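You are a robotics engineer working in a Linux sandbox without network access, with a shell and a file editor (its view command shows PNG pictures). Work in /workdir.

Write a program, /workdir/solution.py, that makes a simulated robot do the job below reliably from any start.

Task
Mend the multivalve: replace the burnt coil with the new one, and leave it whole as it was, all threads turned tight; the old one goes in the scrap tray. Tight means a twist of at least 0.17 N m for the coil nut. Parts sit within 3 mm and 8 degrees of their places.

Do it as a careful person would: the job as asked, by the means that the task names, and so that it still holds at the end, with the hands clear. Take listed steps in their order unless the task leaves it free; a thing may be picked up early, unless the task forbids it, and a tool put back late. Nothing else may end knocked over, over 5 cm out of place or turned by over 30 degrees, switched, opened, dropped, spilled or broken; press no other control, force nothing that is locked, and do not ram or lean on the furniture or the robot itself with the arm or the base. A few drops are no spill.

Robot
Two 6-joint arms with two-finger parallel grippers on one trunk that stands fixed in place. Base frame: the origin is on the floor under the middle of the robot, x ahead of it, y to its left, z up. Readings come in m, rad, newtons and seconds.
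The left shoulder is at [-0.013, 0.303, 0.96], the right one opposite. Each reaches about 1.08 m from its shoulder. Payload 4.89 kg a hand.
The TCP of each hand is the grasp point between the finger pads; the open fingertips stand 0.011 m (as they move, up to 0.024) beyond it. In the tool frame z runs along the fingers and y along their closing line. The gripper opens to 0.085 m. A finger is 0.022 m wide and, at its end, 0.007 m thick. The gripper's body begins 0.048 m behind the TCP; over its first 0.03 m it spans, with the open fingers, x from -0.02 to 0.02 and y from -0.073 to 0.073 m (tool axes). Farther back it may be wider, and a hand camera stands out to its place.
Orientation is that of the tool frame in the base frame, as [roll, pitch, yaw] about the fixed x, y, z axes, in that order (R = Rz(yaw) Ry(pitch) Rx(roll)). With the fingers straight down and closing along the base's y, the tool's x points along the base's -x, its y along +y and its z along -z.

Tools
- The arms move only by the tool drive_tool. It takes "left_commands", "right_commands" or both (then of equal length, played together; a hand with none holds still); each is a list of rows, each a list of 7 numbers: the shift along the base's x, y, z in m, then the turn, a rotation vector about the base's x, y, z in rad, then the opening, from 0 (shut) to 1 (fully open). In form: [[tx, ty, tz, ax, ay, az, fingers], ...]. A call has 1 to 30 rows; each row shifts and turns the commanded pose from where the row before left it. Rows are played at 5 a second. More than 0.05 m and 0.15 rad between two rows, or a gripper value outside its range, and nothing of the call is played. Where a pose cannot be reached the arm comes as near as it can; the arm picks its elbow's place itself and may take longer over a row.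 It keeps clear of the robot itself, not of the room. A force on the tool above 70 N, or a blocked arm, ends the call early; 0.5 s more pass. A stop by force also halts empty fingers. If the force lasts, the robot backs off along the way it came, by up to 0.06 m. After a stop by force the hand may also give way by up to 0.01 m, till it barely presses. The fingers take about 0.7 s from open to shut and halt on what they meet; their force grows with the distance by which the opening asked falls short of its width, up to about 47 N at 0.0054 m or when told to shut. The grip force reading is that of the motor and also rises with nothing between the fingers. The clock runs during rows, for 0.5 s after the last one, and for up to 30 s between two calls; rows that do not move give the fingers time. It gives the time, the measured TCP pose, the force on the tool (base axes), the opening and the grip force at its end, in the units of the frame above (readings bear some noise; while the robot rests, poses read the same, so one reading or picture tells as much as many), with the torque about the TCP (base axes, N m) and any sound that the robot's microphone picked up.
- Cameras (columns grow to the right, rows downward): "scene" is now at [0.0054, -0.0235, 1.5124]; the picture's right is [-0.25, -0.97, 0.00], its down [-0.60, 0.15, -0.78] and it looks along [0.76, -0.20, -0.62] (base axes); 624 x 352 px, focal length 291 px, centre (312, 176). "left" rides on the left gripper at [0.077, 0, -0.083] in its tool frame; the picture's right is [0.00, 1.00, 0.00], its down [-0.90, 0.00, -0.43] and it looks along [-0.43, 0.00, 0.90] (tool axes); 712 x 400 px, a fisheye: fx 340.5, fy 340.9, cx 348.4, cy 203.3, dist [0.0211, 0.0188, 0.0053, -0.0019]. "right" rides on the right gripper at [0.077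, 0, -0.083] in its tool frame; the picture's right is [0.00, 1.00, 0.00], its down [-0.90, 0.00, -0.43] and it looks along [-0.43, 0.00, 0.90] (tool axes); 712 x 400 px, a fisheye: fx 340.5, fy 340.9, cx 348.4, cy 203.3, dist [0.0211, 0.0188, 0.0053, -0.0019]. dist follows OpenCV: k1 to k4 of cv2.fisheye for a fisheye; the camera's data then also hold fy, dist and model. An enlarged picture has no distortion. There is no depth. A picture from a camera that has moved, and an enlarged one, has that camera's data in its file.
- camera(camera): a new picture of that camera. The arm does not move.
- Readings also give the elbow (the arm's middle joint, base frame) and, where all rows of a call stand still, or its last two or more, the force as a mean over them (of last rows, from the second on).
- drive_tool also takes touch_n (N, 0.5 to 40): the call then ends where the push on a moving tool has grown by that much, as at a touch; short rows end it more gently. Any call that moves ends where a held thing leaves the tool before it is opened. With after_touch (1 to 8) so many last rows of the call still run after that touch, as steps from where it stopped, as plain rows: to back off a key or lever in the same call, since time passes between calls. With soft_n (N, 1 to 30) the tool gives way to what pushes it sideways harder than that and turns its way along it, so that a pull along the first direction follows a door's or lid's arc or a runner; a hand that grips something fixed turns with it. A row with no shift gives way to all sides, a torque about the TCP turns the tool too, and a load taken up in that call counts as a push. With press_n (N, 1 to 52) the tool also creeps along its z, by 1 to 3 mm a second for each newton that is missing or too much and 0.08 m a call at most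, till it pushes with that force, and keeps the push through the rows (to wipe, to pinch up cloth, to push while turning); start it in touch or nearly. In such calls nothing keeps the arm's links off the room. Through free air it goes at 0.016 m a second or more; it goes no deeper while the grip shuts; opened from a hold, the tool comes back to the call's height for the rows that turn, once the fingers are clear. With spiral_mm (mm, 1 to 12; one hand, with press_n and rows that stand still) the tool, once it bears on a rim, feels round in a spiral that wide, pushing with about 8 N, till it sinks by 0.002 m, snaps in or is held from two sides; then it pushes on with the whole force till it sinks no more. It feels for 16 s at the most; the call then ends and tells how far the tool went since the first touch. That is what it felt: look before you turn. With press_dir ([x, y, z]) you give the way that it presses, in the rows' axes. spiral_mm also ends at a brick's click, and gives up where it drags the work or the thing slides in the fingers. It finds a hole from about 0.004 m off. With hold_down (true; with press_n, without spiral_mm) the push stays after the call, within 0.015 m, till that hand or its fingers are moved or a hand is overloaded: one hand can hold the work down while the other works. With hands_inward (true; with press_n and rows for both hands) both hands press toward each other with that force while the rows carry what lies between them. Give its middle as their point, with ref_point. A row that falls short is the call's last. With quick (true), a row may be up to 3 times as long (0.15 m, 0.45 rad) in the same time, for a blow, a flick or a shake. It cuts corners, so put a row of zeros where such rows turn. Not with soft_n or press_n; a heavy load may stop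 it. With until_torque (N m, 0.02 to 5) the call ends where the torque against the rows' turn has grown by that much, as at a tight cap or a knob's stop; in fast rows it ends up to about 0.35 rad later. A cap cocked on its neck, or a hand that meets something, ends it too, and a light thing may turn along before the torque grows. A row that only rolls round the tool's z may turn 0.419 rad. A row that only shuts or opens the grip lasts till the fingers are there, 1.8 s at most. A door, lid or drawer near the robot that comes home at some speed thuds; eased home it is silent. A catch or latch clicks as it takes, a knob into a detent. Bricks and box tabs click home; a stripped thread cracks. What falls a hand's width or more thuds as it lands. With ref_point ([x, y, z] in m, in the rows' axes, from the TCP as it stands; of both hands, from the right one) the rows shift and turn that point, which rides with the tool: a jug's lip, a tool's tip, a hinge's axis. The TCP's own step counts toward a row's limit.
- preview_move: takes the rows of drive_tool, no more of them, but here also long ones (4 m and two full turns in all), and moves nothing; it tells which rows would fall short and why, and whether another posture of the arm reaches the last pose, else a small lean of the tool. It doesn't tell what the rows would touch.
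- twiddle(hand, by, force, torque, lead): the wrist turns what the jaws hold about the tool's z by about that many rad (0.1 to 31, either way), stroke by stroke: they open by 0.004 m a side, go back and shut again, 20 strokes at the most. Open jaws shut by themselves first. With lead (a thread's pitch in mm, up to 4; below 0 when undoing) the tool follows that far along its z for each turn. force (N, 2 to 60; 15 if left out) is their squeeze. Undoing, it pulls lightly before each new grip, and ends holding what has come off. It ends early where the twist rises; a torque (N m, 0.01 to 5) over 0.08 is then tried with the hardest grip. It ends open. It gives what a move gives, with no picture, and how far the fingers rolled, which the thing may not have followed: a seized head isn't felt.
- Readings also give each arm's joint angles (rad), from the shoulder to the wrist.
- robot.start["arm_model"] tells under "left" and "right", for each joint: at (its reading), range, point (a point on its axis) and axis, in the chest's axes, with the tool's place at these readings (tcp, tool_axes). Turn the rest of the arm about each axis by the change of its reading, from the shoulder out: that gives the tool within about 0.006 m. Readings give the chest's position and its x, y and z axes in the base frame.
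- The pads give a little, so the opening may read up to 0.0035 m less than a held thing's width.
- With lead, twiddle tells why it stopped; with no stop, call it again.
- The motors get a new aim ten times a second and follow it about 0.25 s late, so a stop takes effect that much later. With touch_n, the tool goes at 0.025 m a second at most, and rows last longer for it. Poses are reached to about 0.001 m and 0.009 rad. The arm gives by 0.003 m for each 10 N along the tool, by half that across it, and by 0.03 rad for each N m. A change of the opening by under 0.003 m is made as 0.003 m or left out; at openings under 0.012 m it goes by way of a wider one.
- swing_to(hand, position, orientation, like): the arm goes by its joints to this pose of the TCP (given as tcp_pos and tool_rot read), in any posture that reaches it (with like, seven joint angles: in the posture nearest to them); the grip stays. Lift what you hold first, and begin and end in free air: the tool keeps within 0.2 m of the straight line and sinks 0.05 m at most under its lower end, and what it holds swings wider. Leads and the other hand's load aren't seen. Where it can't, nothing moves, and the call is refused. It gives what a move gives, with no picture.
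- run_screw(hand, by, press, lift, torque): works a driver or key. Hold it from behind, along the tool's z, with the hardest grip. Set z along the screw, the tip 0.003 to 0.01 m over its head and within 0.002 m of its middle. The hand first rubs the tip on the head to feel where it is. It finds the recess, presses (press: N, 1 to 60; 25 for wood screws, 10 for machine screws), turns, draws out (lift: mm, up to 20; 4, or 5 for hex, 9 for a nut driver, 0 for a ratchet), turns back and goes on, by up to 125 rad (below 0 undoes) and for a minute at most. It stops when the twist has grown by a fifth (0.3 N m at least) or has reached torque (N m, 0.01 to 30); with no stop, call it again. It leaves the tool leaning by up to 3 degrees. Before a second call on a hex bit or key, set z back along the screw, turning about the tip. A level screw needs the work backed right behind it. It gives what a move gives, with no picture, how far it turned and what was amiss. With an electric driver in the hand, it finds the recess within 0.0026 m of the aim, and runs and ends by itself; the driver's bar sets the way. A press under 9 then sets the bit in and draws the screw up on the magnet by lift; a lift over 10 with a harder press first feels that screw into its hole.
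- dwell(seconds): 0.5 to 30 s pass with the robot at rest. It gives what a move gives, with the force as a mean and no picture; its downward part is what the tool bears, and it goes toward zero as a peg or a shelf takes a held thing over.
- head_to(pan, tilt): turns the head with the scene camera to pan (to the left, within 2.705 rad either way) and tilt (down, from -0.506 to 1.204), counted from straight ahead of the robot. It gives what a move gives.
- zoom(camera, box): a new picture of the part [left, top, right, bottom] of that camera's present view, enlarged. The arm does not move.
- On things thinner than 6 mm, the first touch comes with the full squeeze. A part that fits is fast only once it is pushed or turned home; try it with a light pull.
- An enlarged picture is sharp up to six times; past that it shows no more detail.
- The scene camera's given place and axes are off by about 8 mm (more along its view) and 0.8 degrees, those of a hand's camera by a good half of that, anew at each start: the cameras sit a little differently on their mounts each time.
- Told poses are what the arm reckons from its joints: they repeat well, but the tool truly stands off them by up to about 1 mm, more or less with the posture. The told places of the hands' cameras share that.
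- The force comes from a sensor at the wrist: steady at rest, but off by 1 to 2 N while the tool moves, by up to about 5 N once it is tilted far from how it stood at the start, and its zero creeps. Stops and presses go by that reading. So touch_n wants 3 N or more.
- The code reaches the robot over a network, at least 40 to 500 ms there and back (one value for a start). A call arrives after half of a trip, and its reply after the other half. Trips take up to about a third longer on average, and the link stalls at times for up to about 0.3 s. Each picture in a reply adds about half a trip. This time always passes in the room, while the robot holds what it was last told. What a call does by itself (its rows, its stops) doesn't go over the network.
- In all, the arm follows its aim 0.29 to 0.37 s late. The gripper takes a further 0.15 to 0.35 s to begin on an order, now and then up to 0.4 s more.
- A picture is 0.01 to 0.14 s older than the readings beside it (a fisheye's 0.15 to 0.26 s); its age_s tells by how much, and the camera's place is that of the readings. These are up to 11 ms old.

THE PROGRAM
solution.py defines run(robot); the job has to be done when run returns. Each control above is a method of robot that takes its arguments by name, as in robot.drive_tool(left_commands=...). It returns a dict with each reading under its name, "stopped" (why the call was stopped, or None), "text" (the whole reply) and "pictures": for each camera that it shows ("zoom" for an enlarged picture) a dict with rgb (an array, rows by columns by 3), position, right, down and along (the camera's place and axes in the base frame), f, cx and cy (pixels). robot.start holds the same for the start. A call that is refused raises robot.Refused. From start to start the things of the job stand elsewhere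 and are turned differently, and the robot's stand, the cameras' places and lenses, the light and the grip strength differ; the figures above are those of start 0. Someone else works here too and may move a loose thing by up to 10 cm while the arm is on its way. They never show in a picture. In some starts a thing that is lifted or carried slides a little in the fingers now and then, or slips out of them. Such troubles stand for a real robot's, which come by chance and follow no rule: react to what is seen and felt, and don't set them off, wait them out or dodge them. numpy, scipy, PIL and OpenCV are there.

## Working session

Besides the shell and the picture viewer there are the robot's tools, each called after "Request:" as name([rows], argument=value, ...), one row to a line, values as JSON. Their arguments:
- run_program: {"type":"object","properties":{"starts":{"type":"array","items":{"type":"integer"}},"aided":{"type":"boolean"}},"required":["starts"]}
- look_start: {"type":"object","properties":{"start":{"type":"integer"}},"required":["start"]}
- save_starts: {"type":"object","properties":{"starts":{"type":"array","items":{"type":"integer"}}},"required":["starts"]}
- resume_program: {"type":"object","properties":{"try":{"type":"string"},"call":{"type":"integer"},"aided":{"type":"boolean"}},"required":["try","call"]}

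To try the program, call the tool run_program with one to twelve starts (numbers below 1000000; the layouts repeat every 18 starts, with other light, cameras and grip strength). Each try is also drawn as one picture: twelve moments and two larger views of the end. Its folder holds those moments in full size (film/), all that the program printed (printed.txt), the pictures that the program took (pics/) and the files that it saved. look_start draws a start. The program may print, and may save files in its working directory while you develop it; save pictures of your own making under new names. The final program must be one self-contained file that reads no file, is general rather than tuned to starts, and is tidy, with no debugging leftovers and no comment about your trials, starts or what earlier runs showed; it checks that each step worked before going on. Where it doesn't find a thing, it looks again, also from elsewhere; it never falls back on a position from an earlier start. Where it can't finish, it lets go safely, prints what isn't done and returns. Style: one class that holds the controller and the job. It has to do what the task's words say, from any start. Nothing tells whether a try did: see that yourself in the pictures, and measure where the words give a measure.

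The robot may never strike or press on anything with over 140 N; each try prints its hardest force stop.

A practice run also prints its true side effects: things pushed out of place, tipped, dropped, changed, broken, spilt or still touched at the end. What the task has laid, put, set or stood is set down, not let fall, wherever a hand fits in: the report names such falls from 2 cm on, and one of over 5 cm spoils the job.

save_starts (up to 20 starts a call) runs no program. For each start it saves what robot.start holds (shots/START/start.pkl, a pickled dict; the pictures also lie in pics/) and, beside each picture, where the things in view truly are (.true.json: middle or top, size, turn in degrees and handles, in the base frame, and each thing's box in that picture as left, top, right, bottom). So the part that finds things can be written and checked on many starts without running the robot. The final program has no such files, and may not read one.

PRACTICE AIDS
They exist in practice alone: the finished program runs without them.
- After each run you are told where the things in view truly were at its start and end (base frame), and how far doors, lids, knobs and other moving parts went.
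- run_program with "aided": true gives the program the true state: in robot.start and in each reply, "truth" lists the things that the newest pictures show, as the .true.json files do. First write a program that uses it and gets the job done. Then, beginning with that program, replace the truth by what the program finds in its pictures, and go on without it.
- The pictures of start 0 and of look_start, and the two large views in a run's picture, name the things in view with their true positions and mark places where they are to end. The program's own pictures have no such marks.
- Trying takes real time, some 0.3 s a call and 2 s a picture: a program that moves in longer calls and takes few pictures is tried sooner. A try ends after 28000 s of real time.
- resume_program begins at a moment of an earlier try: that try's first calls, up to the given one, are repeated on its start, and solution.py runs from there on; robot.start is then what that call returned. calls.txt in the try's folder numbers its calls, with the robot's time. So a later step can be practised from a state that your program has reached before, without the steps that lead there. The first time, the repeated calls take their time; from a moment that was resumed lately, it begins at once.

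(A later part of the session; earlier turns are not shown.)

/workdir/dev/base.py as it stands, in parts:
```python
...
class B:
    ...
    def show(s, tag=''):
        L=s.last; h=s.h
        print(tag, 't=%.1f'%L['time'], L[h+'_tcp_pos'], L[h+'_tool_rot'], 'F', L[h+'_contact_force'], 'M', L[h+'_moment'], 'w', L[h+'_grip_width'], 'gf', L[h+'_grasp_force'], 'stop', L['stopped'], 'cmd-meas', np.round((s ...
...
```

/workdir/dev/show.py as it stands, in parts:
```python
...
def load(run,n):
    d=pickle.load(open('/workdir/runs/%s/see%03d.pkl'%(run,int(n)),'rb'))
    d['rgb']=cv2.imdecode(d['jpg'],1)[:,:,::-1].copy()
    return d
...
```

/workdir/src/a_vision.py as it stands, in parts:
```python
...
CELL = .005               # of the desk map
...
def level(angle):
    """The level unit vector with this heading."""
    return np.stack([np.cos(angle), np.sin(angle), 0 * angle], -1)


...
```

```bash
cd /workdir && cat src/a_vision.py
```

```text
"""Mends the multivalve: swaps its burnt coil for the new one, with one arm and its hand camera.

Lengths are in m, angles in rad. The tool's orientation is given as (yaw, lean): it points
straight down at lean 0, and its fingertips swing toward the heading `yaw` as lean grows.
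"""
from collections import namedtuple

import cv2
import numpy as np
from scipy.optimize import least_squares
from scipy.spatial.transform import Rotation

UP = np.array([0., 0., 1.])
FLAT = np.array([1., 1., 0.])

# A part is a body of revolution. radius, height: the cylinder that is gripped. foot: its widest
# radius. hang: from that cylinder's middle to the underside. seat: the underside's height over
# the desk when fitted. top, underside: the round edges seen from that end, as (radius, depth).
# colour: hue, its tolerance, least and most saturation, least and most value.
Part = namedtuple('Part', 'name radius height foot hang seat top underside colour')
KNOB = ((.0135, 0), (.015, .0015), (.015, .0163))
BORE = ((.00835, 0), (.007, .00135))
LID = Part('lid', .015, .0163, .058, .0722, .062, KNOB, KNOB, (0, 180, 0, .45, 0, .75))
NUT = Part('nut', .0125, .012, .0125, .006, .107,
           ((.00435, 0), (.0115, 0), (.0125, .001), (.0125, .012)),
           ((.00435, .001), (.00535, 0), (.0125, 0), (.0125, .011)), (45, 27, .15, 1, .15, 1))
COLLAR = Part('collar', .0145, .009, .0145, .0045, .098,
              BORE + ((.0135, 0), (.0145, .001), (.0145, .009)),
              BORE + ((.0145, 0), (.0145, 0), (.0145, .008)), (0, 180, 0, .3, .3, 1))
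COIL = Part('new coil', .016, .03, .016, .015, .068,
            BORE + ((.015, 0), (.016, .001), (.01615, .005), (.01615, .026), (.016, .0297)),
            BORE + ((.016, 0), (.016, 0), (.01615, .0037), (.01615, .025), (.016, .029)),
            (225, 35, .27, 1, .1, 1))
BURNT = COIL._replace(name='burnt coil', colour=(0, 180, 0, .62, 0, .55))
Pose = namedtuple('Pose', 'score middle axis')

PITCH = .00125            # of the coil nut's thread
TIGHT = .3                # N m aimed at; the job asks for 0.17
LID_TOP = .126            # over the desk, with the lid on
POST_TOP = .115
TRAY_HALF = (.054, .044)  # of the tray's rim
TRAY_RIM, TRAY_FLOOR = .025, .004
CELL = .005               # of the desk map
TALL = .27                # what is not known to be lower counts as this tall
TIPS = .0238              # fingertips beyond the TCP when holding a part
LEANS = (-1.05, .66)      # how far the hand can lean over the desk; its camera limits one way
HOLDS = np.mgrid[-.008:.0085:.001, -.003:.0042:.0005].reshape(2, -1)  # across and up the pads

# What stands on the valve's base: x (away from the post), y, top and radius.
VALVE = ((0, 0, .012, .085), (0, 0, .068, .06), (.0196, .0125, .075, .014), (.0155, -.0215, .077, .008))
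# Spheres (x, y, z in the tool frame, radius) round the fingers, gripper, camera and wrist.
HAND = np.array([(0, .027, .01, .01), (0, -.027, .01, .01), (0, .036, -.022, .014),
                 (0, -.036, -.022, .014), (0, .045, -.062, .022), (0, -.045, -.062, .022),
                 (0, 0, -.085, .036), (0, 0, -.13, .04), (0, 0, -.18, .044), (0, 0, -.242, .052),
                 (.077, 0, -.087, .02), (.055, 0, -.115, .02)])
# Corners of a finger's pad and of its links, counted from the tip of its gripping face.
FINGER = np.array([[(.012, -.001, .002), (.012, .009, .002), (.012, -.001, -.045), (.012, .019, -.04)],
                   [(.014, .001, -.042), (.014, .021, -.042), (.02, .001, -.075), (.021, .042, -.072)]])


def unit(v):
    return v / (np.linalg.norm(v, axis=-1, keepdims=True) + 1e-12)


def wrap(angle, period=2 * np.pi):
    return (angle + period / 2) % period - period / 2


def level(angle):
    """The level unit vector with this heading."""
    return np.stack([np.cos(angle), np.sin(angle), 0 * angle], -1)


def apart(a, b):
    """Distance as seen from above."""
    return np.linalg.norm((a - b)[..., :2], axis=-1)


def tool_axes(yaw, lean):
    """The tool's x, y and z as columns."""
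    yaw, lean = np.broadcast_arrays(yaw, lean)
    ahead, c, s = level(yaw), np.cos(lean)[..., None], np.sin(lean)[..., None]
    return np.stack([-c * ahead - s * UP, level(yaw + np.pi / 2), s * ahead - c * UP], -1)


def any_way():
    """Axes spread over all the ways in which a part may stand, lean or lie."""
    return [np.cos(tilt) * UP + np.sin(tilt) * level(step * index) for tilt, step, count in
            ((0, 0., 1), (.55, 1.05, 6), (1.05, .63, 10), (1.57, .39, 8)) for index in range(count)]


def breadth(part, cosine):
    """The part's size along a line that makes this cosine with its axis."""
    cosine = np.abs(cosine)
    sine = np.sqrt(np.maximum(1 - cosine**2, 0))
    return (cosine > .15) * cosine * part.height + (sine > .15) * sine * 2 * part.radius


def stance(axis):
    """For a held part's axis in the tool frame: the lean that sets it down as nearly upright as
    the hand can, and the quarter turns by which it is then off upright."""
    quarters = np.array([0, 1, -1, 2])
    leans = wrap(np.arctan2(-axis[..., :1], -axis[..., 2:]) - quarters * np.pi / 2)
    best = np.argmax((leans > LEANS[0]) & (leans < LEANS[1]), -1)
    lean = np.take_along_axis(leans, best[..., None], -1)[..., 0]
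    endwise = np.abs(axis[..., 1]) > .7
    return lean * (np.abs(lean) > .02) * ~endwise, np.where(endwise, 1, np.abs(quarters[best]))


def plane(centre, reach, step):
    """A level square grid of points round centre."""
    ticks = np.arange(-round(reach / step), round(reach / step) + 1) * step
    return centre + np.stack(np.meshgrid(ticks, ticks, [0.], indexing='ij'), -1)[:, :, 0]


def project(cam, points):
    d = points - cam['position']
    x, y, z = d @ cam['right'], d @ cam['down'], d @ cam['along']
    if cam.get('model') == 'fisheye':
        r = np.hypot(x, y) + 1e-12
        t = np.arctan2(r, z)
        scale = t * np.polyval(np.r_[cam['dist'][::-1], 1], t * t) / r
    else:
        scale = 1 / np.maximum(z, 1e-6)
    return np.stack([cam['cx'] + cam['f'] * scale * x,
                     cam['cy'] + cam.get('fy', cam['f']) * scale * y], -1)


def sample(image, pixels):
    """The image's values at a two-dimensional array of pixels; 0 outside it."""
    return cv2.remap(image, pixels.astype(np.float32), None, cv2.INTER_LINEAR)


def hsv(rgb):
    return cv2.cvtColor(cv2.GaussianBlur(rgb, (0, 0), 1).astype(np.float32) / 255, cv2.COLOR_RGB2HSV)


def coloured(rgb, hue, tolerance, palest, deepest, darkest=0, brightest=1):
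    h, s, v = cv2.split(hsv(rgb))
    return np.float32((np.abs(wrap(h - hue, 360)) <= tolerance)
                      & (s >= palest) & (s <= deepest) & (v >= darkest) & (v <= brightest))


def edge_field(rgb):
    """Edges of about equal weight, as cosine and sine of twice their normal's angle."""
    image = cv2.GaussianBlur(np.sqrt(rgb.astype(np.float32)) * 2, (0, 0), 1)
    gx, gy = cv2.Sobel(image, -1, 1, 0), cv2.Sobel(image, -1, 0, 1)
    c, s = (gx * gx - gy * gy).mean(2), (2 * gx * gy).mean(2)
    return np.dstack([c, s]) / (cv2.dilate(np.hypot(c, s), np.ones((5, 5))) + 2.25)[..., None]


def past_fingers(cam, tcp, axes, width):
    """1 where the picture shows the room, 0 on the hand's own fingers and on its border."""
    clear = np.zeros(cam['rgb'].shape[:2], np.float32)
    clear[6:-6, 6:-6] = 1
    for piece in FINGER + (0, width / 2, .025 - 1.9 * width**2):
        for corners in (piece, piece * (1, -1, 1)):
            pixels = project(cam, tcp + np.vstack([corners, corners * (-1, 1, 1)]) @ axes.T)
            cv2.fillConvexPoly(clear, cv2.convexHull(pixels.astype(np.int32)), 0)
    return clear


def peaks(score, size, least):
    """Indices of the local maxima, best first."""
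    found = np.argwhere((score == cv2.dilate(score, np.ones((size, size)))) & (score > least))
    return sorted(map(tuple, found), key=lambda i: -score[i])


def outline_score(cam, field, part, middles, axes, count=32):
    """How well the part's outline lies on the picture's edges, for each of many poses."""
    view = cam['position'] - middles
    along = np.sum(view * axes, -1, keepdims=True)
    side = view - along * axes
    aside = np.linalg.norm(side, axis=1, keepdims=True) + 1e-9
    slant, limb = np.arctan2(aside, np.abs(along)), np.arccos(np.minimum(part.radius / aside, 1))
    axes = np.where(along < 0, -axes, axes)
    frame = np.stack([unit(side), np.cross(axes, unit(side)), axes], 1)
    half = count // 2
    edges = np.where(along[..., None] < 0, part.underside, part.top).transpose(1, 2, 0)[..., None]
    lines = [(r, d, np.arange(count) * 2 * np.pi / count, .15 + .85 * np.cos(slant)) if d.max() < .003
             else (r, d, limb * np.linspace(-.9, .9, half), .7 * limb) for r, d in edges]
    lines.append((part.radius, np.linspace(.15, .9, half) * part.height, limb * np.resize([-1, 1], half),
                  np.sin(slant) * part.height / part.radius))
    radius, depth, angle, weight = np.concatenate([np.broadcast_arrays(*line) for line in lines], 2)
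    c, s = np.cos(angle), np.sin(angle)
    points = np.stack([radius * c, radius * s, part.height / 2 - depth], -1) @ frame + middles[:, None]
    tangents = np.stack([-s, c, 0 * c], -1)
    tangents[:, -half:] = UP
    pixels = project(cam, points)
    tx, ty = np.moveaxis(unit(project(cam, points + 1e-4 * tangents @ frame) - pixels), -1, 0)
    seen = sample(field, pixels)
    score = np.average(seen[..., 0] * (ty * ty - tx * tx) - seen[..., 1] * 2 * tx * ty, 1, weight)
    return score * np.where(along[:, 0] < 0, .9, 1)  # the plainer underside is easier to match


def rough_poses(cam, part, grid, depths, axes, by_colour=False):
    """Likely poses of the part, best first, on the lines of sight through the grid's points."""
    step = grid[1, 0, 0] - grid[0, 0, 0]
    pixel = np.linalg.norm(grid.mean((0, 1)) - cam['position']) / cam['f']
    field = edge_field(cam['rgb']) * np.atleast_3d(cam.get('clear', 1))
    field = cv2.GaussianBlur(field.astype(np.float32), (0, 0), step / pixel / 2)
    tried = np.ones(grid.shape[:2], bool)
    if by_colour:
        maps = np.dstack([coloured(cam['rgb'], *part.colour), np.linalg.norm(field, axis=2), field])
        share = sample(cv2.GaussianBlur(maps, (0, 0), part.radius / pixel / 2), project(cam, grid))
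        curved = share[..., 1] - np.linalg.norm(share[..., 2:], axis=2)
        tried = (share[..., 0] > .2) & (curved > .07)
    found = []
    for depth in depths if tried.any() else ():
        middles = grid + depth * unit(grid - cam['position'])
        batches = np.array_split(middles[tried], tried.sum() // 2000 + 1)
        for axis in axes:
            score = np.zeros(tried.shape, np.float32)
            score[tried] = np.hstack([outline_score(cam, field, part, b, axis, 20) for b in batches])
            found += [Pose(score[i], middles[i], axis) for i in peaks(score, 5, 0)[:6]]
    return sorted(found, key=lambda pose: -pose.score)


def specks(cam, part, grid):
    """Spots of about the part's size that stand out from plain surroundings, best first."""
    image = cv2.GaussianBlur(np.sqrt(cam['rgb'].astype(np.float32)), (0, 0), 1)
    contrast = np.linalg.norm(cv2.morphologyEx(image, cv2.MORPH_GRADIENT, np.ones((3, 3))), axis=2)
    contrast = 1 + sample((contrast - 1) * cam['clear'], project(cam, grid))
    r = apart(plane(0 * UP, 2.4 * part.radius, grid[1, 0, 0] - grid[0, 0, 0]), 0) / part.radius
    spot, ring = (cv2.filter2D(contrast, -1, mask / mask.sum()) for mask in (r < 1, abs(r - 2) < .4))
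    score = spot / (ring + .1)
    return [Pose(score[i], grid[i], UP) for i in peaks(score, 15, 2)]


def colour_match(cam, part, pose):
    """1 where the part's own colour shows, less where glare or the mirrored desk may be hiding it,
    and 0 where any other part has the blue of the new coil."""
    ring = unit(np.cross(pose.axis, np.random.default_rng(0).normal(size=(1, 60, 3))))
    pixels = project(cam, pose.middle + .75 * part.radius * ring)
    own, blue = (sample(coloured(cam['rgb'], *p.colour), pixels).mean() > .35 for p in (part, COIL))
    return 0 if blue and part != COIL else 1 if own else .7


def fit_part(cam, part, guess, span, depth, axes, tilt):
    """The part's best pose within span of guess sideways and depth along the line of sight."""
    distance = np.linalg.norm(guess - cam['position'])
    pixel = distance / cam['f']
    step = max(.0008 if len(axes) == 1 else .0014, 2.5 * pixel, span / 35)
    layer = distance * step / part.radius
    depths = np.arange(-round(depth / layer), round(depth / layer) + 1) * layer
    sharp = edge_field(cam['rgb'])
    fields = [cv2.GaussianBlur(sharp, (0, 0), blur) for blur in np.geomspace(.4 * step / pixel, .7, 4)]
    random = np.random.default_rng(0)
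    found = []
    for _, middle, axis in rough_poses(cam, part, plane(guess, span, step), depths, axes)[:4]:
        ray = unit(middle - cam['position'])
        for sign in (1, -1) if part.top != part.underside else (1,):
            mean, spread = np.r_[middle, sign * axis], np.zeros((6, 6))
            spread[:3, :3] = step**2 / 2 * np.eye(3) + min(depth, layer)**2 * np.outer(ray, ray)
            spread[3:, 3:] = tilt**2 * (np.eye(3) - np.outer(axis, axis))
            for field in [field for field in fields for _ in range(4)]:
                poses = random.multivariate_normal(mean, spread, 200, check_valid='ignore')
                scores = outline_score(cam, field, part, poses[:, :3], unit(poses[:, 3:]))
                best = poses[np.argsort(-scores)[:25]] - mean
                mean, spread = mean + best.mean(0), .25 * spread + .75 * best.T @ best / len(best)
            if abs((mean[2] - guess[2]) / ray[2]) < depth + .012:
                score = outline_score(cam, fields[-1], part, mean[None, :3], unit(mean[3:]), 64)[0]
                found.append(Pose(score - .04 * (sign < 0), mean[:3], unit(mean[3:])))
    for pose in sorted(found, key=lambda pose: -pose.score):
        match = colour_match(cam, part, pose)
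        if match:
            return pose._replace(score=pose.score * match)
    return Pose(0, guess, UP)


def lettering(cam, middle):
    """The print on the near side of an upright coil, unrolled to one column for each degree."""
    outward = level(np.radians(np.arange(360)))
    points = middle + COIL.radius * outward + np.linspace(.006, -.008, 48)[:, None, None] * UP
    grey = np.log(sample(cam['rgb'], project(cam, points)).mean(2) + 10)
    ink = cv2.morphologyEx(cv2.GaussianBlur(grey, (0, 0), .8), cv2.MORPH_TOPHAT, np.ones((9, 9)))
    return np.sqrt(ink) * np.clip(outward @ unit((cam['position'] - middle) * FLAT) - .55, 0, .3)


def turn_between(old, new):
    """The turn that lays the new lettering on the old, and how alike they then are (up to 1)."""
    old, new = (np.fft.fft2(ink - ink.mean(1, keepdims=True), norm='ortho') for ink in (old, new))
    likeness = np.fft.fft2(new * old.conj()).real.max(0) / np.linalg.norm(old) / np.linalg.norm(new)
    return wrap(np.radians(likeness.argmax())), likeness.max()


def valve_places(cam, centre, reach):
    """Places, best first, that look like a green base plate with the housing standing on it."""
    h, s, _ = cv2.split(hsv(cam['rgb']))
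    green = (np.abs(h - 145) < 45) * np.clip(s * 8 - 1.2, 0, 1)
    grid = plane(centre, reach, .01)
    tried = cv2.blur(sample(green, project(cam, grid)), (15, 15)) > .08
    if not tried.any():
        return []
    local = plane(0 * UP, .11, .01).reshape(-1, 3)
    seen = sample(green, project(cam, grid[tried][:, None] + local))
    shadow = (grid[tried] - cam['position']) * FLAT * .11 / (cam['position'][2] - centre[2] - .11)
    along = np.clip(shadow @ local.T / (np.sum(shadow**2, 1)[:, None] + 1e-9), 0, 1)
    gap = np.linalg.norm(local - along[..., None] * shadow[:, None], axis=-1)

    def share(region):
        return (seen * region).sum(1) / (region.sum(1) + 5)

    margins = [np.maximum(np.abs(local @ axis) - .08, np.abs(local @ np.cross(UP, axis)) - .07)
               for axis in level(np.arange(12) * np.pi / 12)]
    plates = [share((m < 0) & (gap > .06)) - 2 * share((m > .008) & (gap > .06)) for m in margins]
    score = np.zeros(tried.shape, np.float32)
    score[tried] = np.max(plates, 0) - share(gap < .045)
    return [grid[i] for i in peaks(score, 15, .15)]


def fit_tray(cams, centre, reach):
    """The red rectangular rim, with its floor below, that fits all the pictures best round centre."""
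    grid = plane(centre, reach, .002)
    field, red, weight = 0, 0, 0
    for cam in cams:
        for depth in (0, TRAY_RIM - TRAY_FLOOR / 2):
            pixels = project(cam, grid - depth * UP)
            flat, clear = sample(cam['rgb'], pixels), sample(cam['clear'], pixels)
            field += cv2.GaussianBlur(edge_field(flat) * clear[..., None], (0, 0), .8)
            red += coloured(flat, 0, 18, .3, 1) * clear
            weight += clear
    field, red = field / np.maximum(weight, len(cams) + 1)[..., None], red / (weight + .01)
    local = plane(0 * UP, .076, .002)

    def mean(image, region):
        return cv2.filter2D(image, -1, region / region.sum())

    found = []
    long, short = TRAY_HALF
    for yaw in np.arange(30) * np.pi / 30:
        a, b = local @ level(yaw), local @ level(yaw + np.pi / 2)
        edges = field @ np.float32([np.cos(2 * yaw), -np.sin(2 * yaw)])
        sides = [mean(edges, (abs(b - at) < .0015) & (abs(a) < long - .006)) for at in (-short, short)]
        sides += [mean(-edges, (abs(a - at) < .0015) & (abs(b) < short - .006)) for at in (-long, long)]
        inside = mean(red, (abs(a) < long - .004) & (abs(b) < short - .004))
        score = (np.mean(sides, 0) + np.min(sides, 0)) / 2 * np.minimum(inside / .8, 1)**2
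        found.append(Pose(score.max(), grid.reshape(-1, 3)[score.argmax()], level(yaw)))
    return max(found, key=lambda pose: pose.score)


def height_bounds(cam, grid):
    """For each point of the desk, the height above which the picture shows bare wood behind."""
    wood = sample(hsv(cam['rgb']), project(cam, plane(grid.mean((0, 1)), .25, .005))).reshape(-1, 3)
    wood = wood[(wood[:, 1] > .2) & (wood[:, 2] > .15)]
    heights = np.full(grid.shape[:2], TALL, np.float32)
    if len(wood) < 1000:
        return heights
    alike = np.abs(wrap(wood[:, :1] - np.arange(360), 360)) < 5
    hue = alike.sum(0).argmax()
    _, saturation, value = np.median(wood[alike[:, hue]], 0)
    mask = coloured(cam['rgb'], hue, 8, .55 * saturation, 1, .5 * value)
    mask = cv2.morphologyEx(mask, cv2.MORPH_OPEN, np.ones((5, 5)))
    for height in np.linspace(.26, 0, 14):
        if grid[0, 0, 2] + height < cam['position'][2] - .03:
            heights[sample(mask, project(cam, grid + height * UP)) > .5] = height
    return heights


def inside(mask):
    """For each cell of a desk map, its distance from the nearest cell outside the mask."""
    return np.minimum(cv2.distanceTransform(np.uint8(mask), cv2.DIST_L2, 5) * CELL, 1)


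def before_desk(grid, bare):
    """The cells between the robot and the front edge of the desk, of which some were seen bare."""
    def hull(cells):
        corners = cv2.convexHull(np.int32(cells[:, ::-1]))
        return cv2.fillConvexPoly(np.zeros(bare.shape, np.uint8), corners, 1) > 0

    _, labels, stats, _ = cv2.connectedComponentsWithStats(np.uint8(inside(bare) > .012))
    desk = np.argwhere(labels == 1 + stats[1:, cv2.CC_STAT_AREA].argmax())
    beside_robot = (np.array([[0, -2], [0, 2]]) - grid[0, 0, :2]) / CELL
    return hull(np.vstack([desk, beside_robot])) & ~hull(desk)
```

```bash
cd /workdir && cat src/c_debug.py dev/build.sh dev/ev.sh dev/show.py
```

```text
# ======== development logging ========
import pickle, time as _time
_NAMES = {'lid': 'housing lid', 'nut': 'coil nut', 'collar': 'sealing collar', 'new coil': 'coil', 'burnt coil': 'burnt coil'}
_LOG = open('log.txt', 'w')
_S = {'n': 0, 'truth': {}, 'cam': None}
def _log(*a):
    print(*a, file=_LOG, flush=True)
def _f(v, k=1000, n=1):
    return '[' + ' '.join(('%.' + str(n) + 'f') % (x * k) for x in np.ravel(v)) + ']'
class _Spy:
    def __init__(s, r): s._r = r
    def __getattr__(s, name):
        a = getattr(s._r, name)
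        if name not in ('zoom', 'camera'): return a
        def call(**k):
            r = a(**k)
            _S['truth'] = {t['name']: t for t in r.get('truth') or []}
            m = _S.get('m')
            for n, t in _S['truth'].items():
                if 'centre' not in t: continue
                old = _S.setdefault('all', {}).get(n)
                if old and np.linalg.norm(np.subtract(old['centre'], t['centre'])) > .004 and n not in _S.get('touched', ()):
                    _log('  MOVED', n, old['centre'], '->', t['centre'], 'tilt', t.get('tilt'))
                _S['all'][n] = t
            _S['touched'] = {_NAMES[m.held.name]} if m and m.held else set()
            return r
        return call
_fit_part = fit_part
def fit_part(cam, part, guess, span, depth, axes, tilt):
    t0 = _time.process_time()
    p = _fit_part(cam, part, guess, span, depth, axes, tilt)
    _S['n'] += 1
    t = _S['truth'].get(_NAMES.get(part.name)); err = ''
    if t:
        c = np.array(t['centre']) + (.032 * UP if part == LID else 0)
        err = 'ERR ' + _f(p.middle - c) + ' tilt %s yaw %s' % (t['tilt'], t['yaw'])
    _log('    see#%d %s %.2f' % (_S['n'], part.name, p.score), _f(p.middle), 'd', _f(p.middle - guess), 'ax', _f(p.axis, 1, 3), err, '%.1fs' % (_time.process_time() - t0))
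    d = {k: v for k, v in cam.items() if k != 'rgb'}
    d.update(jpg=cv2.imencode('.jpg', cam['rgb'][:, :, ::-1], [1, 96])[1], part=part.name, guess=guess, span=span, depth=depth, axes=axes, tilt=tilt, fit=tuple(p), truth=_S['truth'])
    pickle.dump(d, open('see%03d.pkl' % _S['n'], 'wb'))
    return p
_fit_tray = fit_tray
def fit_tray(cam, centre, reach):
    p = _fit_tray(cam, centre, reach); t = _S['truth'].get('scrap')
    _log('    tray %.2f' % p.score, _f(p.middle), 'ERR ' + _f((p.middle - t['top'])[:2]) if t else '')
    return p
_turn_between = turn_between
def turn_between(a, b):
    r = _turn_between(a, b); T = _S['all']; _S['nl'] = _S.get('nl', 0) + 1
    _log('  LABEL turn %.0f likeness %.2f' % (np.degrees(r[0]), r[1]), 'true %.0f' % wrap(T['multivalve']['yaw'] - T['coil']['yaw'], 360))
    pickle.dump((a, b), open('label%d.pkl' % _S['nl'], 'wb'))
    return r
_picture = Mender.picture
def _picture2(self):
    cam = _picture(self)
    _S['n'] += 1
    d = {k: v for k, v in cam.items() if k not in ('rgb', 'clear')}
    d.update(jpg=cv2.imencode('.png', cam['rgb'][:, :, ::-1])[1], part='wide', truth=_S['truth'], tcp=self.tcp, width=self.reading('grip_width'))
    pickle.dump(d, open('see%03d.pkl' % _S['n'], 'wb'))
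    _log('    wide#%d' % _S['n'])
    return cam
Mender.picture = _picture2
def _wrap(name):
    f = getattr(Mender, name)
    def g(self, *a, **k):
        _log('%s %s t=%.0f' % (name.upper(), ' '.join(x.name for x in a if isinstance(x, Part)), self.readings['time']))
        try:
            r = f(self, *a, **k)
        except Exception as e:
            _log('  !!', name, repr(e)); raise
        if name == 'calibrate': _log('  mount', _f(self.mount), 'knob', _f(r))
        if name == 'plan_grasp': _log('  yaw-heading %.2f lean %.2f' % (r[0] - self.heading(self.places[a[0]].middle), r[1]))
        if name == 'lower': _log('  short %.1f' % (r * 1e3))
        if name == 'survey': pickle.dump({k: (v if k not in ('places', 'tray') else (tuple(v) if k == 'tray' else {p.name: tuple(q) for p, q in v.items()})) for k, v in vars(self).items() if k in ('valve', 'post', 'grid', 'heights', 'hand', 'mount', 'places', 'tray')}, open('map.pkl', 'wb'))
        return r
    setattr(Mender, name, g)
for _n in ('survey', 'calibrate', 'find_post', 'park', 'scrap', 'fit', 'unscrew', 'tighten', 'torque_up', 'plan_grasp', 'grasp', 'lower', 'release', 'search', 'withdraw', 'press_home', 'match_label', 'note_label'):
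    _wrap(_n)
_drive = Mender.drive
def _drive2(self, rows, **o):
    _S['m'] = self
    if self.held: _S.setdefault('touched', set()).add(_NAMES[self.held.name])
    try:
        return _drive(self, rows, **o)
    finally:
        heard = [l for l in self.readings['text'].split('\n') if l.startswith('heard')]
        _log('      %.1f n%d' % (self.readings['time'], len(rows)), _f(np.sum(rows, 0)[:3]), 'at', _f(self.tcp), _f(self.attitude, 1, 3), 'F', _f(self.reading('contact_force'), 1), 'Mz %.2f' % self.reading('moment')[2], 'w %.1f g %.0f' % (self.reading('grip_width') * 1e3, self.reading('grasp_force')), {k: v for k, v in o.items() if k != 'ref_point'} or '', *heard)
Mender.drive = _drive2
class _Spy2(_Spy):
    def drive_tool(s, **k):
        r = s._r.drive_tool(**k)
        if r['stopped']: _log('      STOP', r['stopped'][:50 if 'asked' in r['stopped'] else 400], [l for l in r['text'].split('\n') if l.startswith('heard')] or '')
        return r
def run(robot):
    Mender(_Spy2(robot)).run()
cd /workdir
if [ "$1" = final ]; then cat src/a_vision.py src/b_job.py > solution.py; else cat src/a_vision.py src/b_job.py src/c_debug.py $1 > solution.py; fi
python3 -m py_compile solution.py && wc -l solution.py
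for r in /workdir/runs/$1_start*; do echo "== $(basename $r)"; grep -n 'MOVED\|SEARCH\|!!\|left the tool\|DROP\|thud' $r/log.txt | cut -c1-${2:-150}; done
"""python3 dev/show.py out.png cols size run:n run:n ...  (draws fit in green, truth in red)"""
import sys, pickle, cv2, numpy as np
exec(open('/workdir/src/a_vision.py').read())
PARTS={p.name:p for p in (LID,NUT,COLLAR,COIL,BURNT)}
NAMES={'lid': 'housing lid', 'nut': 'coil nut', 'collar': 'sealing collar', 'new coil': 'coil', 'burnt coil': 'burnt coil'}
def load(run,n):
    d=pickle.load(open('/workdir/runs/%s/see%03d.pkl'%(run,int(n)),'rb'))
    d['rgb']=cv2.imdecode(d['jpg'],1)[:,:,::-1].copy()
    return d
def ring(im,cam,mid,axis,part,col):
    a=unit(np.cross(axis,[.3,.9,.1])); b=np.cross(axis,a); t=np.arange(40)*np.pi/20
    for s in (1,-1):
        p=project(cam,mid+s*axis*part.height/2+part.radius*(np.cos(t)[:,None]*a+np.sin(t)[:,None]*b))
        for q in p: cv2.circle(im,(int(np.clip(q[0],-9999,9999)),int(np.clip(q[1],-9999,9999))),1,col,-1)
if __name__=='__main__':
    out,cols,size=sys.argv[1],int(sys.argv[2]),int(sys.argv[3]); tiles=[]
    for a in sys.argv[4:]:
        run,ns=a.split(':')
        for n in ns.split(','):
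            d=load(run,n); im=d['rgb'][:,:,::-1].copy()
            if d['part'] in PARTS and d.get('fit'): ring(im,d,d['fit'][1],d['fit'][2],PARTS[d['part']],(0,255,0))
            im=cv2.resize(im,(size,size*im.shape[0]//im.shape[1]),interpolation=cv2.INTER_AREA)
            cv2.putText(im,'%s#%s %s %.2f'%(run,n,d['part'],d['fit'][0] if d.get('fit') else 0),(3,14),0,.45,(0,255,255),1); tiles.append(im)
    h=max(t.shape[0] for t in tiles); tiles=[np.pad(t,((0,h-t.shape[0]),(0,0),(0,0))) for t in tiles]
    while len(tiles)%cols: tiles.append(tiles[0]*0)
    cv2.imwrite(out,np.vstack([np.hstack(tiles[i:i+cols]) for i in range(0,len(tiles),cols)]))
```

```bash
cd /workdir && python3 dev/show.py /tmp/a.png 2 712 024_start41:41,44,47,42 && grep -n "STOP" runs/024_start41/log.txt | tail -12 && grep -A1 "STOP" runs/024_start41/log.txt | tail -26 | cut -c1-140; ls runs/024_start41/film
```

```text
115:      STOP stopped in row 3 (left hand): the force on the too 
133:      STOP stopped in row 8 (left hand): the force on the too 
160:      STOP stopped in row 8 (left hand): the force on the too 
212:      STOP stopped in row 7 (left hand): the force on the too 
240:      STOP stopped in row 13 (left hand): the force on the to 
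260:      STOP stopped in row 14 (left hand): the force on the to 
278:      STOP stopped in row 21 (left hand): the force on the to 
297:      STOP stopped in row 21 (left hand): the force on the to 
317:      STOP stopped in row 13 (left hand): the force on the to 
338:      STOP stopped in row 20 (left hand): the force on the to 
357:      STOP stopped in row 14 (left hand): the force on the to 
377:      STOP stopped in row 20 (left hand): the force on the to 
      STOP stopped in row 7 (left hand): the force on the too 
      312.7 n9 [-0.4 -0.1 -13.1] at [705.2 573.2 807.5] [0.439 -0.000] F [0.3 0.1 0.9] Mz 0.02 w 32.0 g 35 {'touch_n': 4}
--
      STOP stopped in row 13 (left hand): the force on the to 
      350.2 n17 [9.8 -2.0 -84.2] at [916.7 202.5 917.4] [-1.195 0.012] F [0.3 -0.1 2.1] Mz 0.01 w 48.0 g 0 {'touch_n': 8}
--
      STOP stopped in row 14 (left hand): the force on the to 
      379.2 n18 [9.9 -3.2 -85.0] at [915.7 201.8 917.5] [-1.184 0.009] F [0.2 -0.1 1.7] Mz 0.02 w 48.0 g 0 {'touch_n': 8}
--
      STOP stopped in row 21 (left hand): the force on the to 
      408.4 n27 [21.0 -4.9 -129.1] at [914.8 220.9 927.6] [1.009 0.002] F [-1.6 1.9 1.1] Mz 0.04 w 48.0 g 0 {'touch_n': 8}
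--
      STOP stopped in row 21 (left hand): the force on the to 
      439.9 n27 [23.5 -6.4 -129.3] at [915.3 221.4 926.5] [1.016 -0.002] F [-1.1 1.8 -0.8] Mz 0.01 w 48.0 g 0 {'touch_n': 8}
--
      STOP stopped in row 13 (left hand): the force on the to 
      470.7 n17 [9.8 -2.0 -83.3] at [916.9 202.6 917.8] [-1.189 0.003] F [-0.4 0.1 2.4] Mz -0.01 w 48.0 g 0 {'touch_n': 8}
--
      STOP stopped in row 20 (left hand): the force on the to 
      502.2 n27 [21.2 -4.7 -128.6] at [914.4 219.7 928.0] [1.011 -0.000] F [-0.1 0.6 0.3] Mz 0.01 w 48.0 g 0 {'touch_n': 8}
--
      STOP stopped in row 14 (left hand): the force on the to 
      532.3 n17 [9.3 -2.3 -84.1] at [916.7 202.6 917.4] [-1.192 0.012] F [-1.0 -0.8 2.2] Mz -0.06 w 48.0 g 0 {'touch_n': 8}
--
      STOP stopped in row 20 (left hand): the force on the to 
      561.9 n27 [23.3 -5.1 -129.2] at [914.6 220.6 927.9] [1.016 -0.003] F [-0.6 0.1 0.6] Mz 0.02 w 48.0 g 0 {'touch_n': 8}
00_0s.png
01_31s.png
02_60s.png
03_85s.png
04_112s.png
05_143s.png
06_192s.png
07_239s.png
08_303s.png
09_376s.png
10_471s.png
11_567s.png
```

View /tmp/a.png

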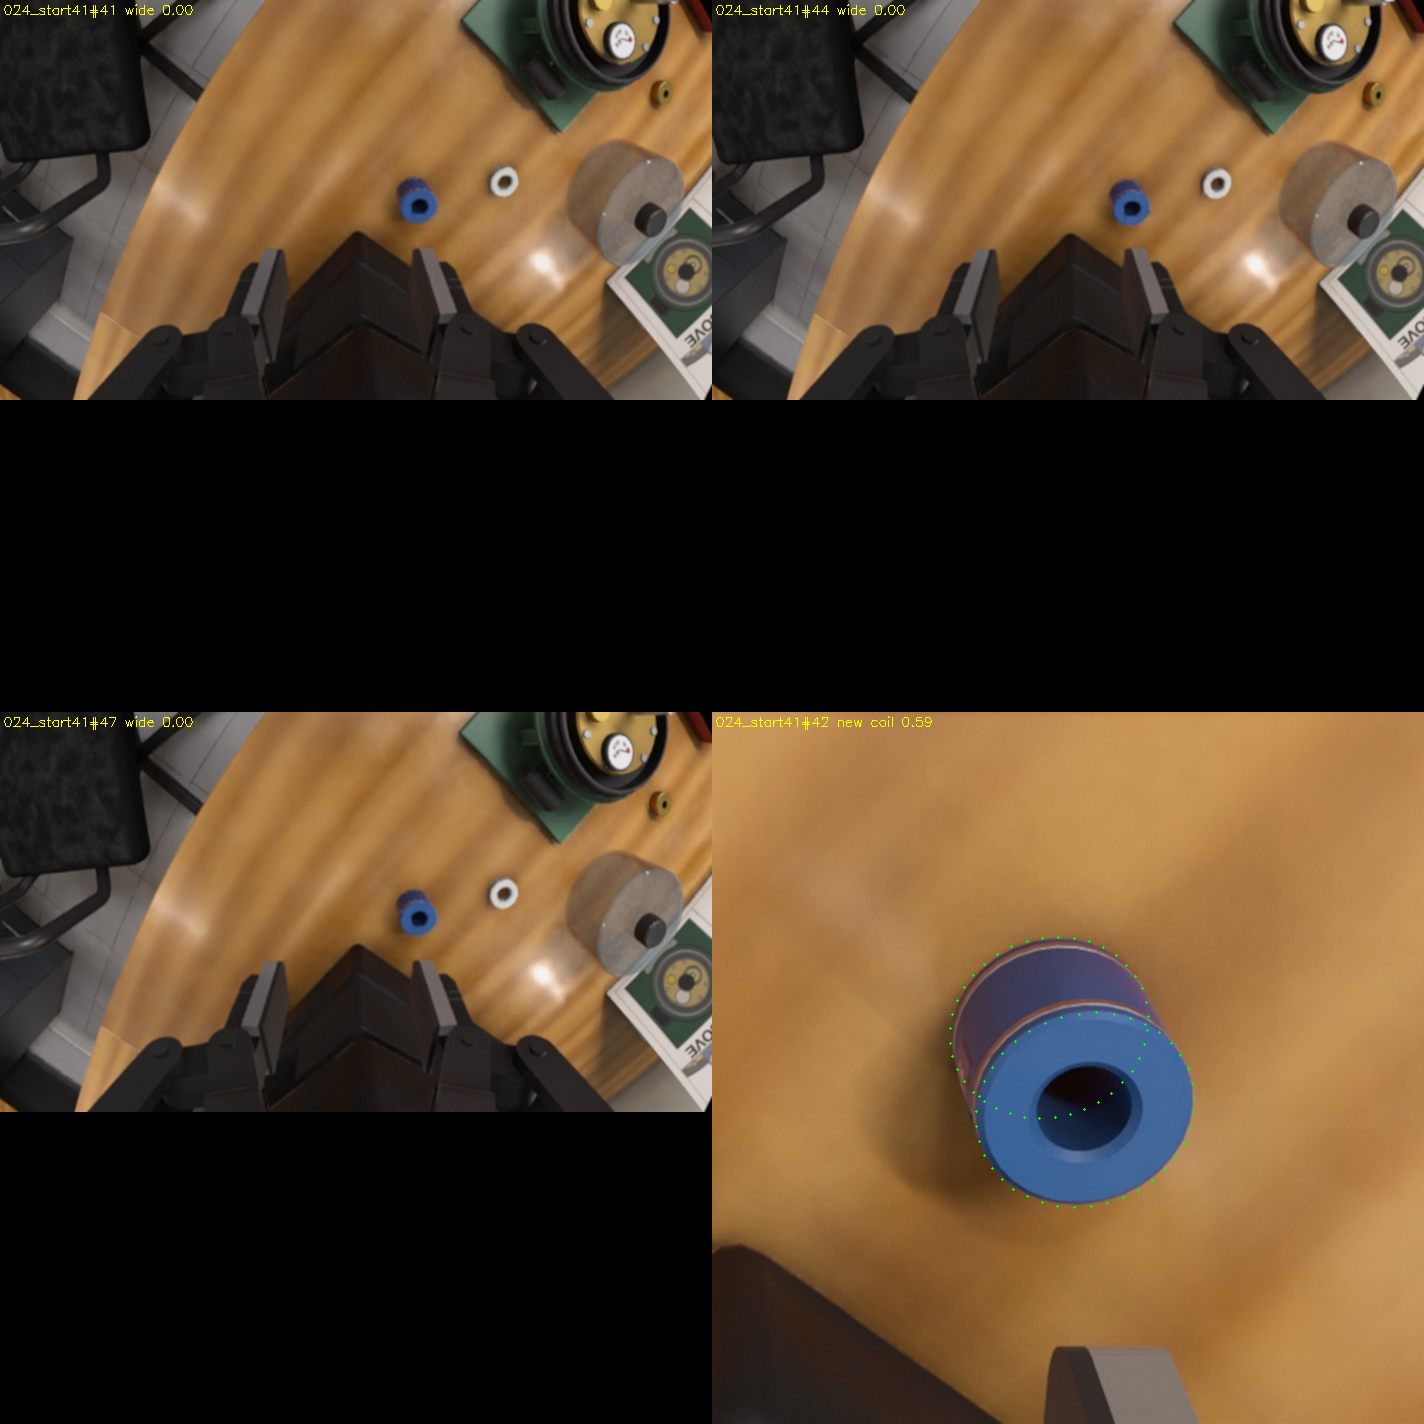

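View /workdir/runs/024_start41/film.png

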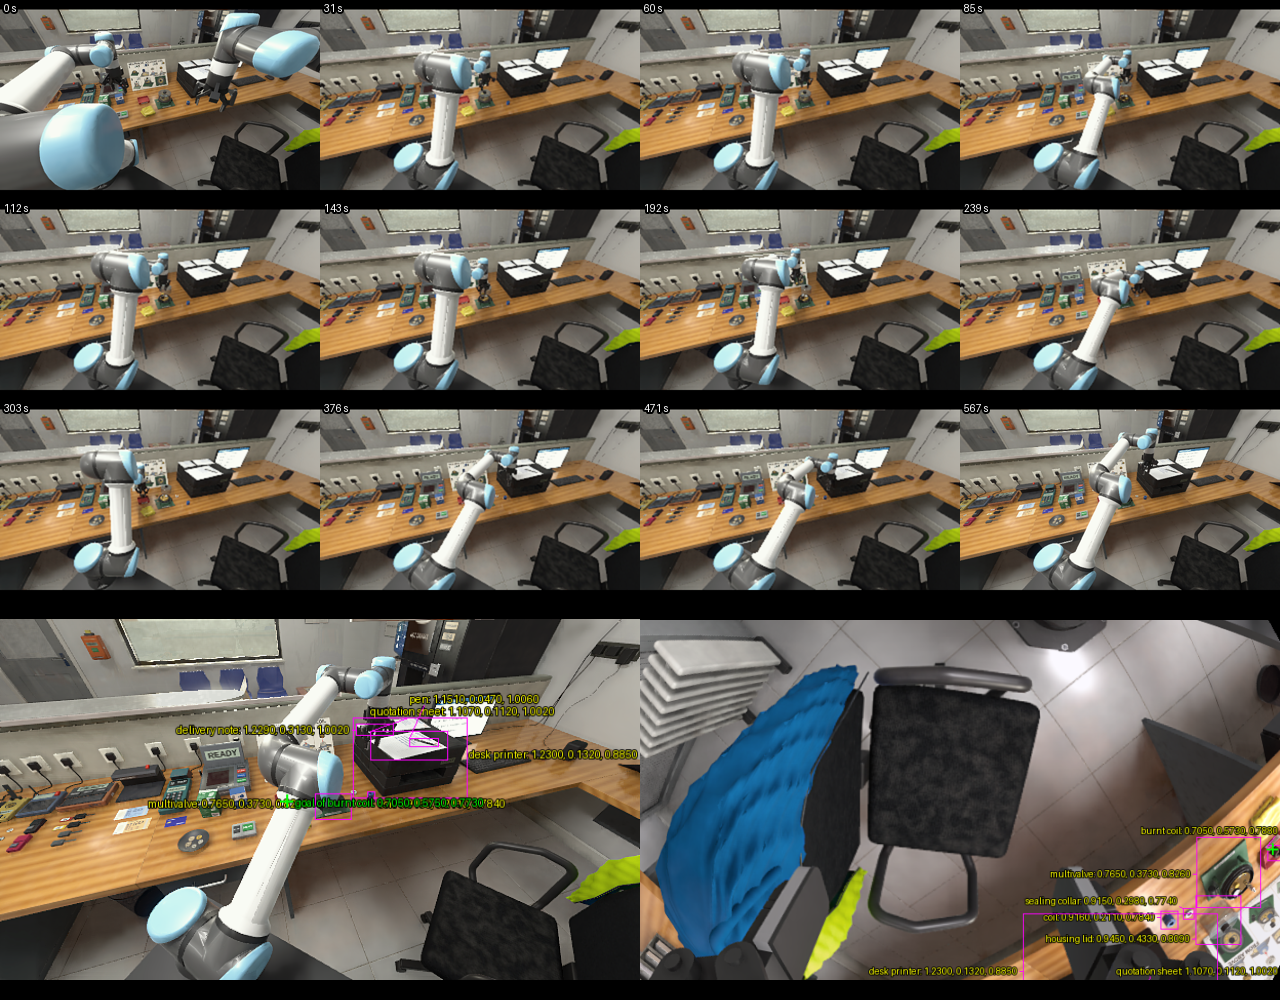

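```bash
cd /workdir && cat > /tmp/t.py <<'E'
import sys; sys.argv=['x']
exec(open('/workdir/dev/show.py').read().split("if __name__")[0])
d=load('024_start41',41)
for n,t in d['truth'].items(): print(n,{k:v for k,v in t.items() if k in('centre','top','size','yaw','tilt')})
m=pickle.load(open('runs/024_start41/map.pkl','rb'))
H=m['heights'];G=m['grid']
im=cv2.applyColorMap(np.uint8(H/.27*255),cv2.COLORMAP_JET); im=cv2.resize(im,None,fx=5,fy=5,interpolation=0)
def px(p): return tuple(np.int32((np.array(p[:2])-G[0,0,:2])/CELL*5+2)[::-1].tolist())
import glob
T={}
for f in sorted(glob.glob('runs/024_start41/see*.pkl')): T.update(pickle.load(open(f,'rb'))['truth'])
for n,t in T.items():
    c=np.array(t.get('centre',t.get('top'))); s=t['size']; y=np.radians(t.get('yaw',0))
    cs=[c+a*s[0]/2*level(y)+b*s[1]/2*level(y+np.pi/2) for a,b in((1,1),(1,-1),(-1,-1),(-1,1))]
    if 'print' in n or 'sheet' in n or 'note' in n: print(n,s,np.round(cs,3))
    cv2.polylines(im,[np.array([px(q) for q in cs])],True,(255,255,255),1)
for p,yw in(((.9167,.2025),-1.195),((.9148,.2209),1.009)):
    p=np.r_[p,0]; cv2.line(im,px(p-.06*level(yw+np.pi/2)),px(p+.06*level(yw+np.pi/2)),(0,255,0),2)
cv2.imwrite('/tmp/a.png',im[::-1,::-1][100:900,200:1100])
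E
python3 /tmp/t.py
```

```text
coil {'centre': [0.916, 0.211, 0.784], 'size': [0.032, 0.03, 0.03], 'yaw': 40.0, 'tilt': 0}
sealing collar {'centre': [0.915, 0.298, 0.774], 'size': [0.029, 0.028, 0.009], 'yaw': -32.0, 'tilt': 0}
coil nut {'centre': [0.839, 0.493, 0.775], 'size': [0.025, 0.025, 0.012], 'yaw': -53.0, 'tilt': 0}
housing lid {'centre': [0.945, 0.433, 0.809], 'size': [0.116, 0.116, 0.08], 'yaw': -46.0, 'tilt': 0}
burnt coil {'centre': [0.705, 0.573, 0.788], 'size': [0.032, 0.03, 0.03], 'yaw': -31.0, 'tilt': 0}
scrap {'top': [0.705, 0.575, 0.773], 'size': [0.104, 0.084], 'yaw': -45.0}
quotation sheet {'centre': [1.105, 0.114, 1.002]}
multivalve {'centre': [0.765, 0.373, 0.826], 'size': [0.17, 0.14, 0.114], 'yaw': -48.0, 'tilt': 0}
desk printer {'centre': [1.23, 0.132, 0.885], 'size': [0.42, 0.4, 0.232], 'yaw': -48.0, 'tilt': 0}
delivery note {'centre': [1.229, 0.313, 1.002]}
duster {'centre': [0.588, 0.45, 0.781]}Traceback (most recent call last):
  File "/tmp/t.py", line 13, in <module>
    c=np.array(t.get('centre',t.get('top'))); s=t['size']; y=np.radians(t.get('yaw',0))
                                                ~^^^^^^^^
KeyError: 'size'
```

View /tmp/a.png

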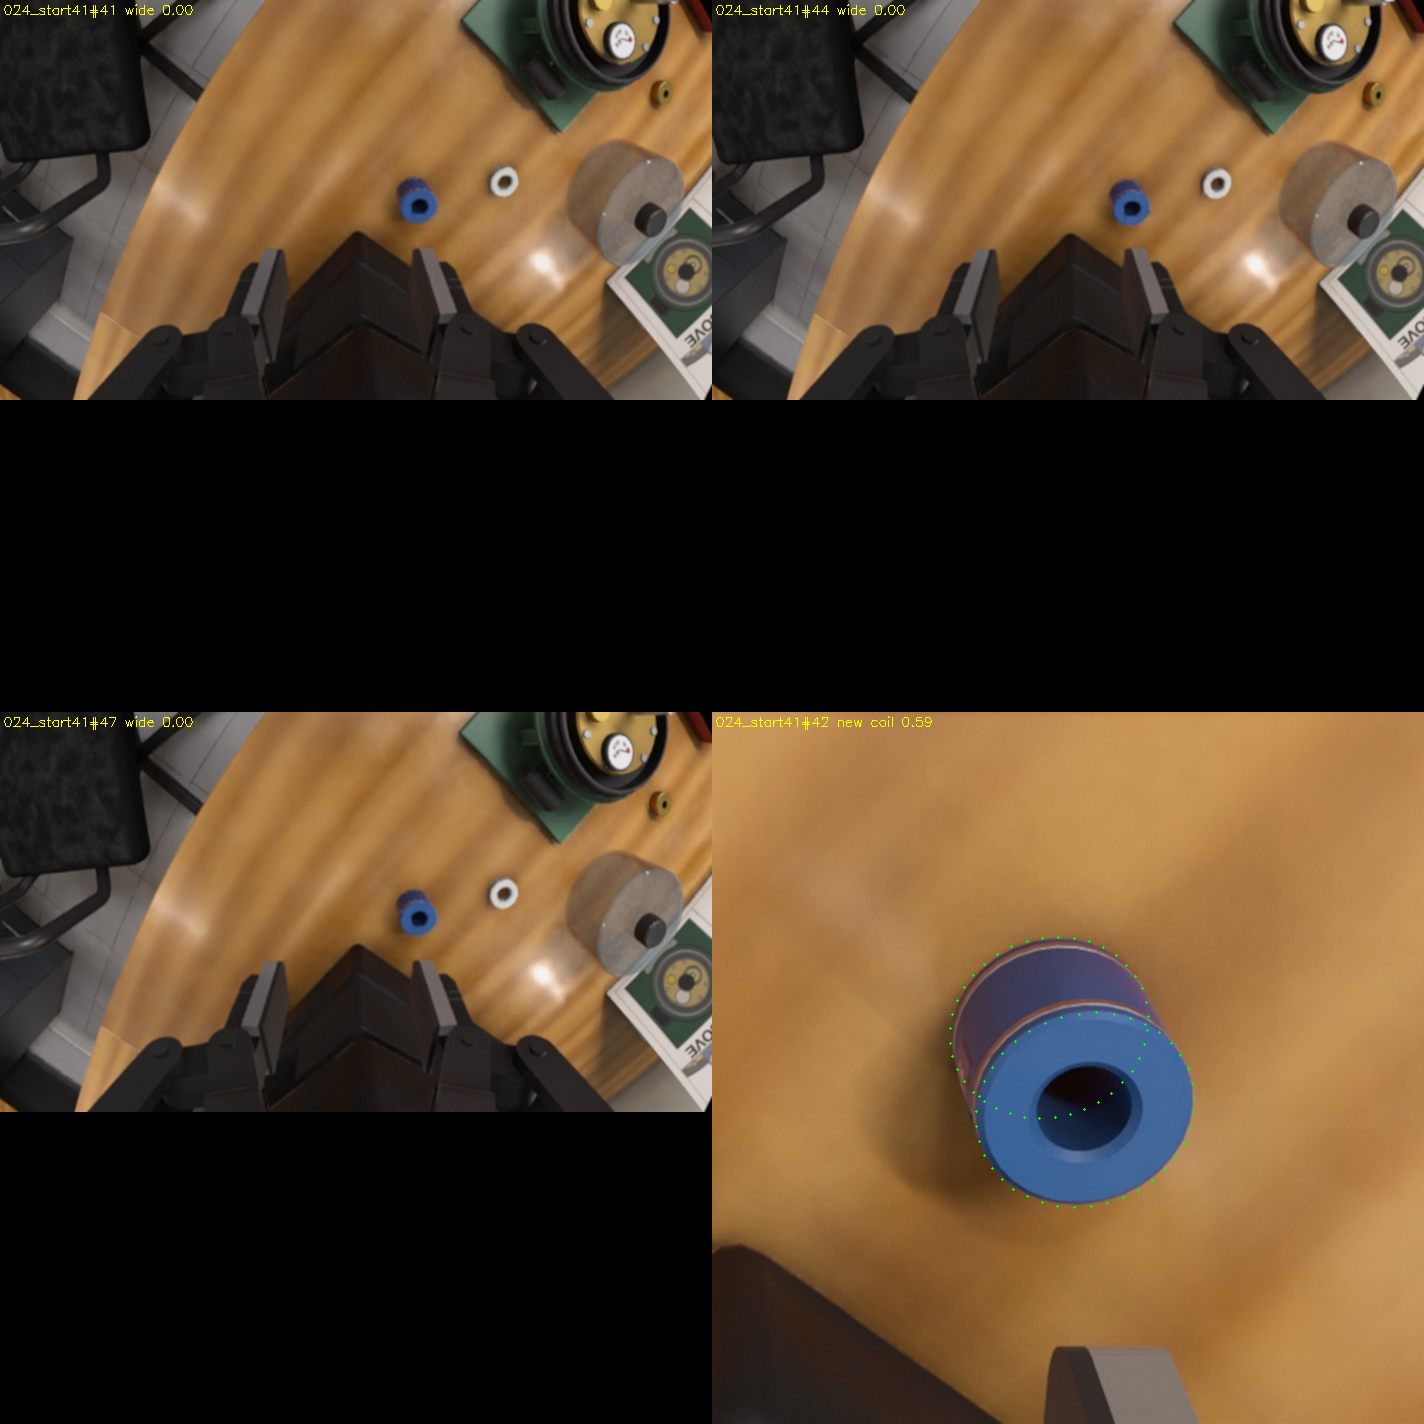

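```bash
cd /workdir && sed -i "s/s=t\['size'\]/s=t.get('size',[.01,.01])/" /tmp/t.py && python3 /tmp/t.py | tail -14
```

```text
delivery note {'centre': [1.229, 0.313, 1.002]}
duster {'centre': [0.588, 0.45, 0.781]}
quotation sheet [0.01, 0.01] [[1.112 0.117 1.002]
 [1.112 0.107 1.002]
 [1.102 0.107 1.002]
 [1.102 0.117 1.002]]
desk printer [0.42, 0.4, 0.232] [[ 1.519  0.11   0.885]
 [ 1.222 -0.158  0.885]
 [ 0.941  0.154  0.885]
 [ 1.238  0.422  0.885]]
delivery note [0.01, 0.01] [[1.234 0.318 1.002]
 [1.234 0.308 1.002]
 [1.224 0.308 1.002]
 [1.224 0.318 1.002]]
```

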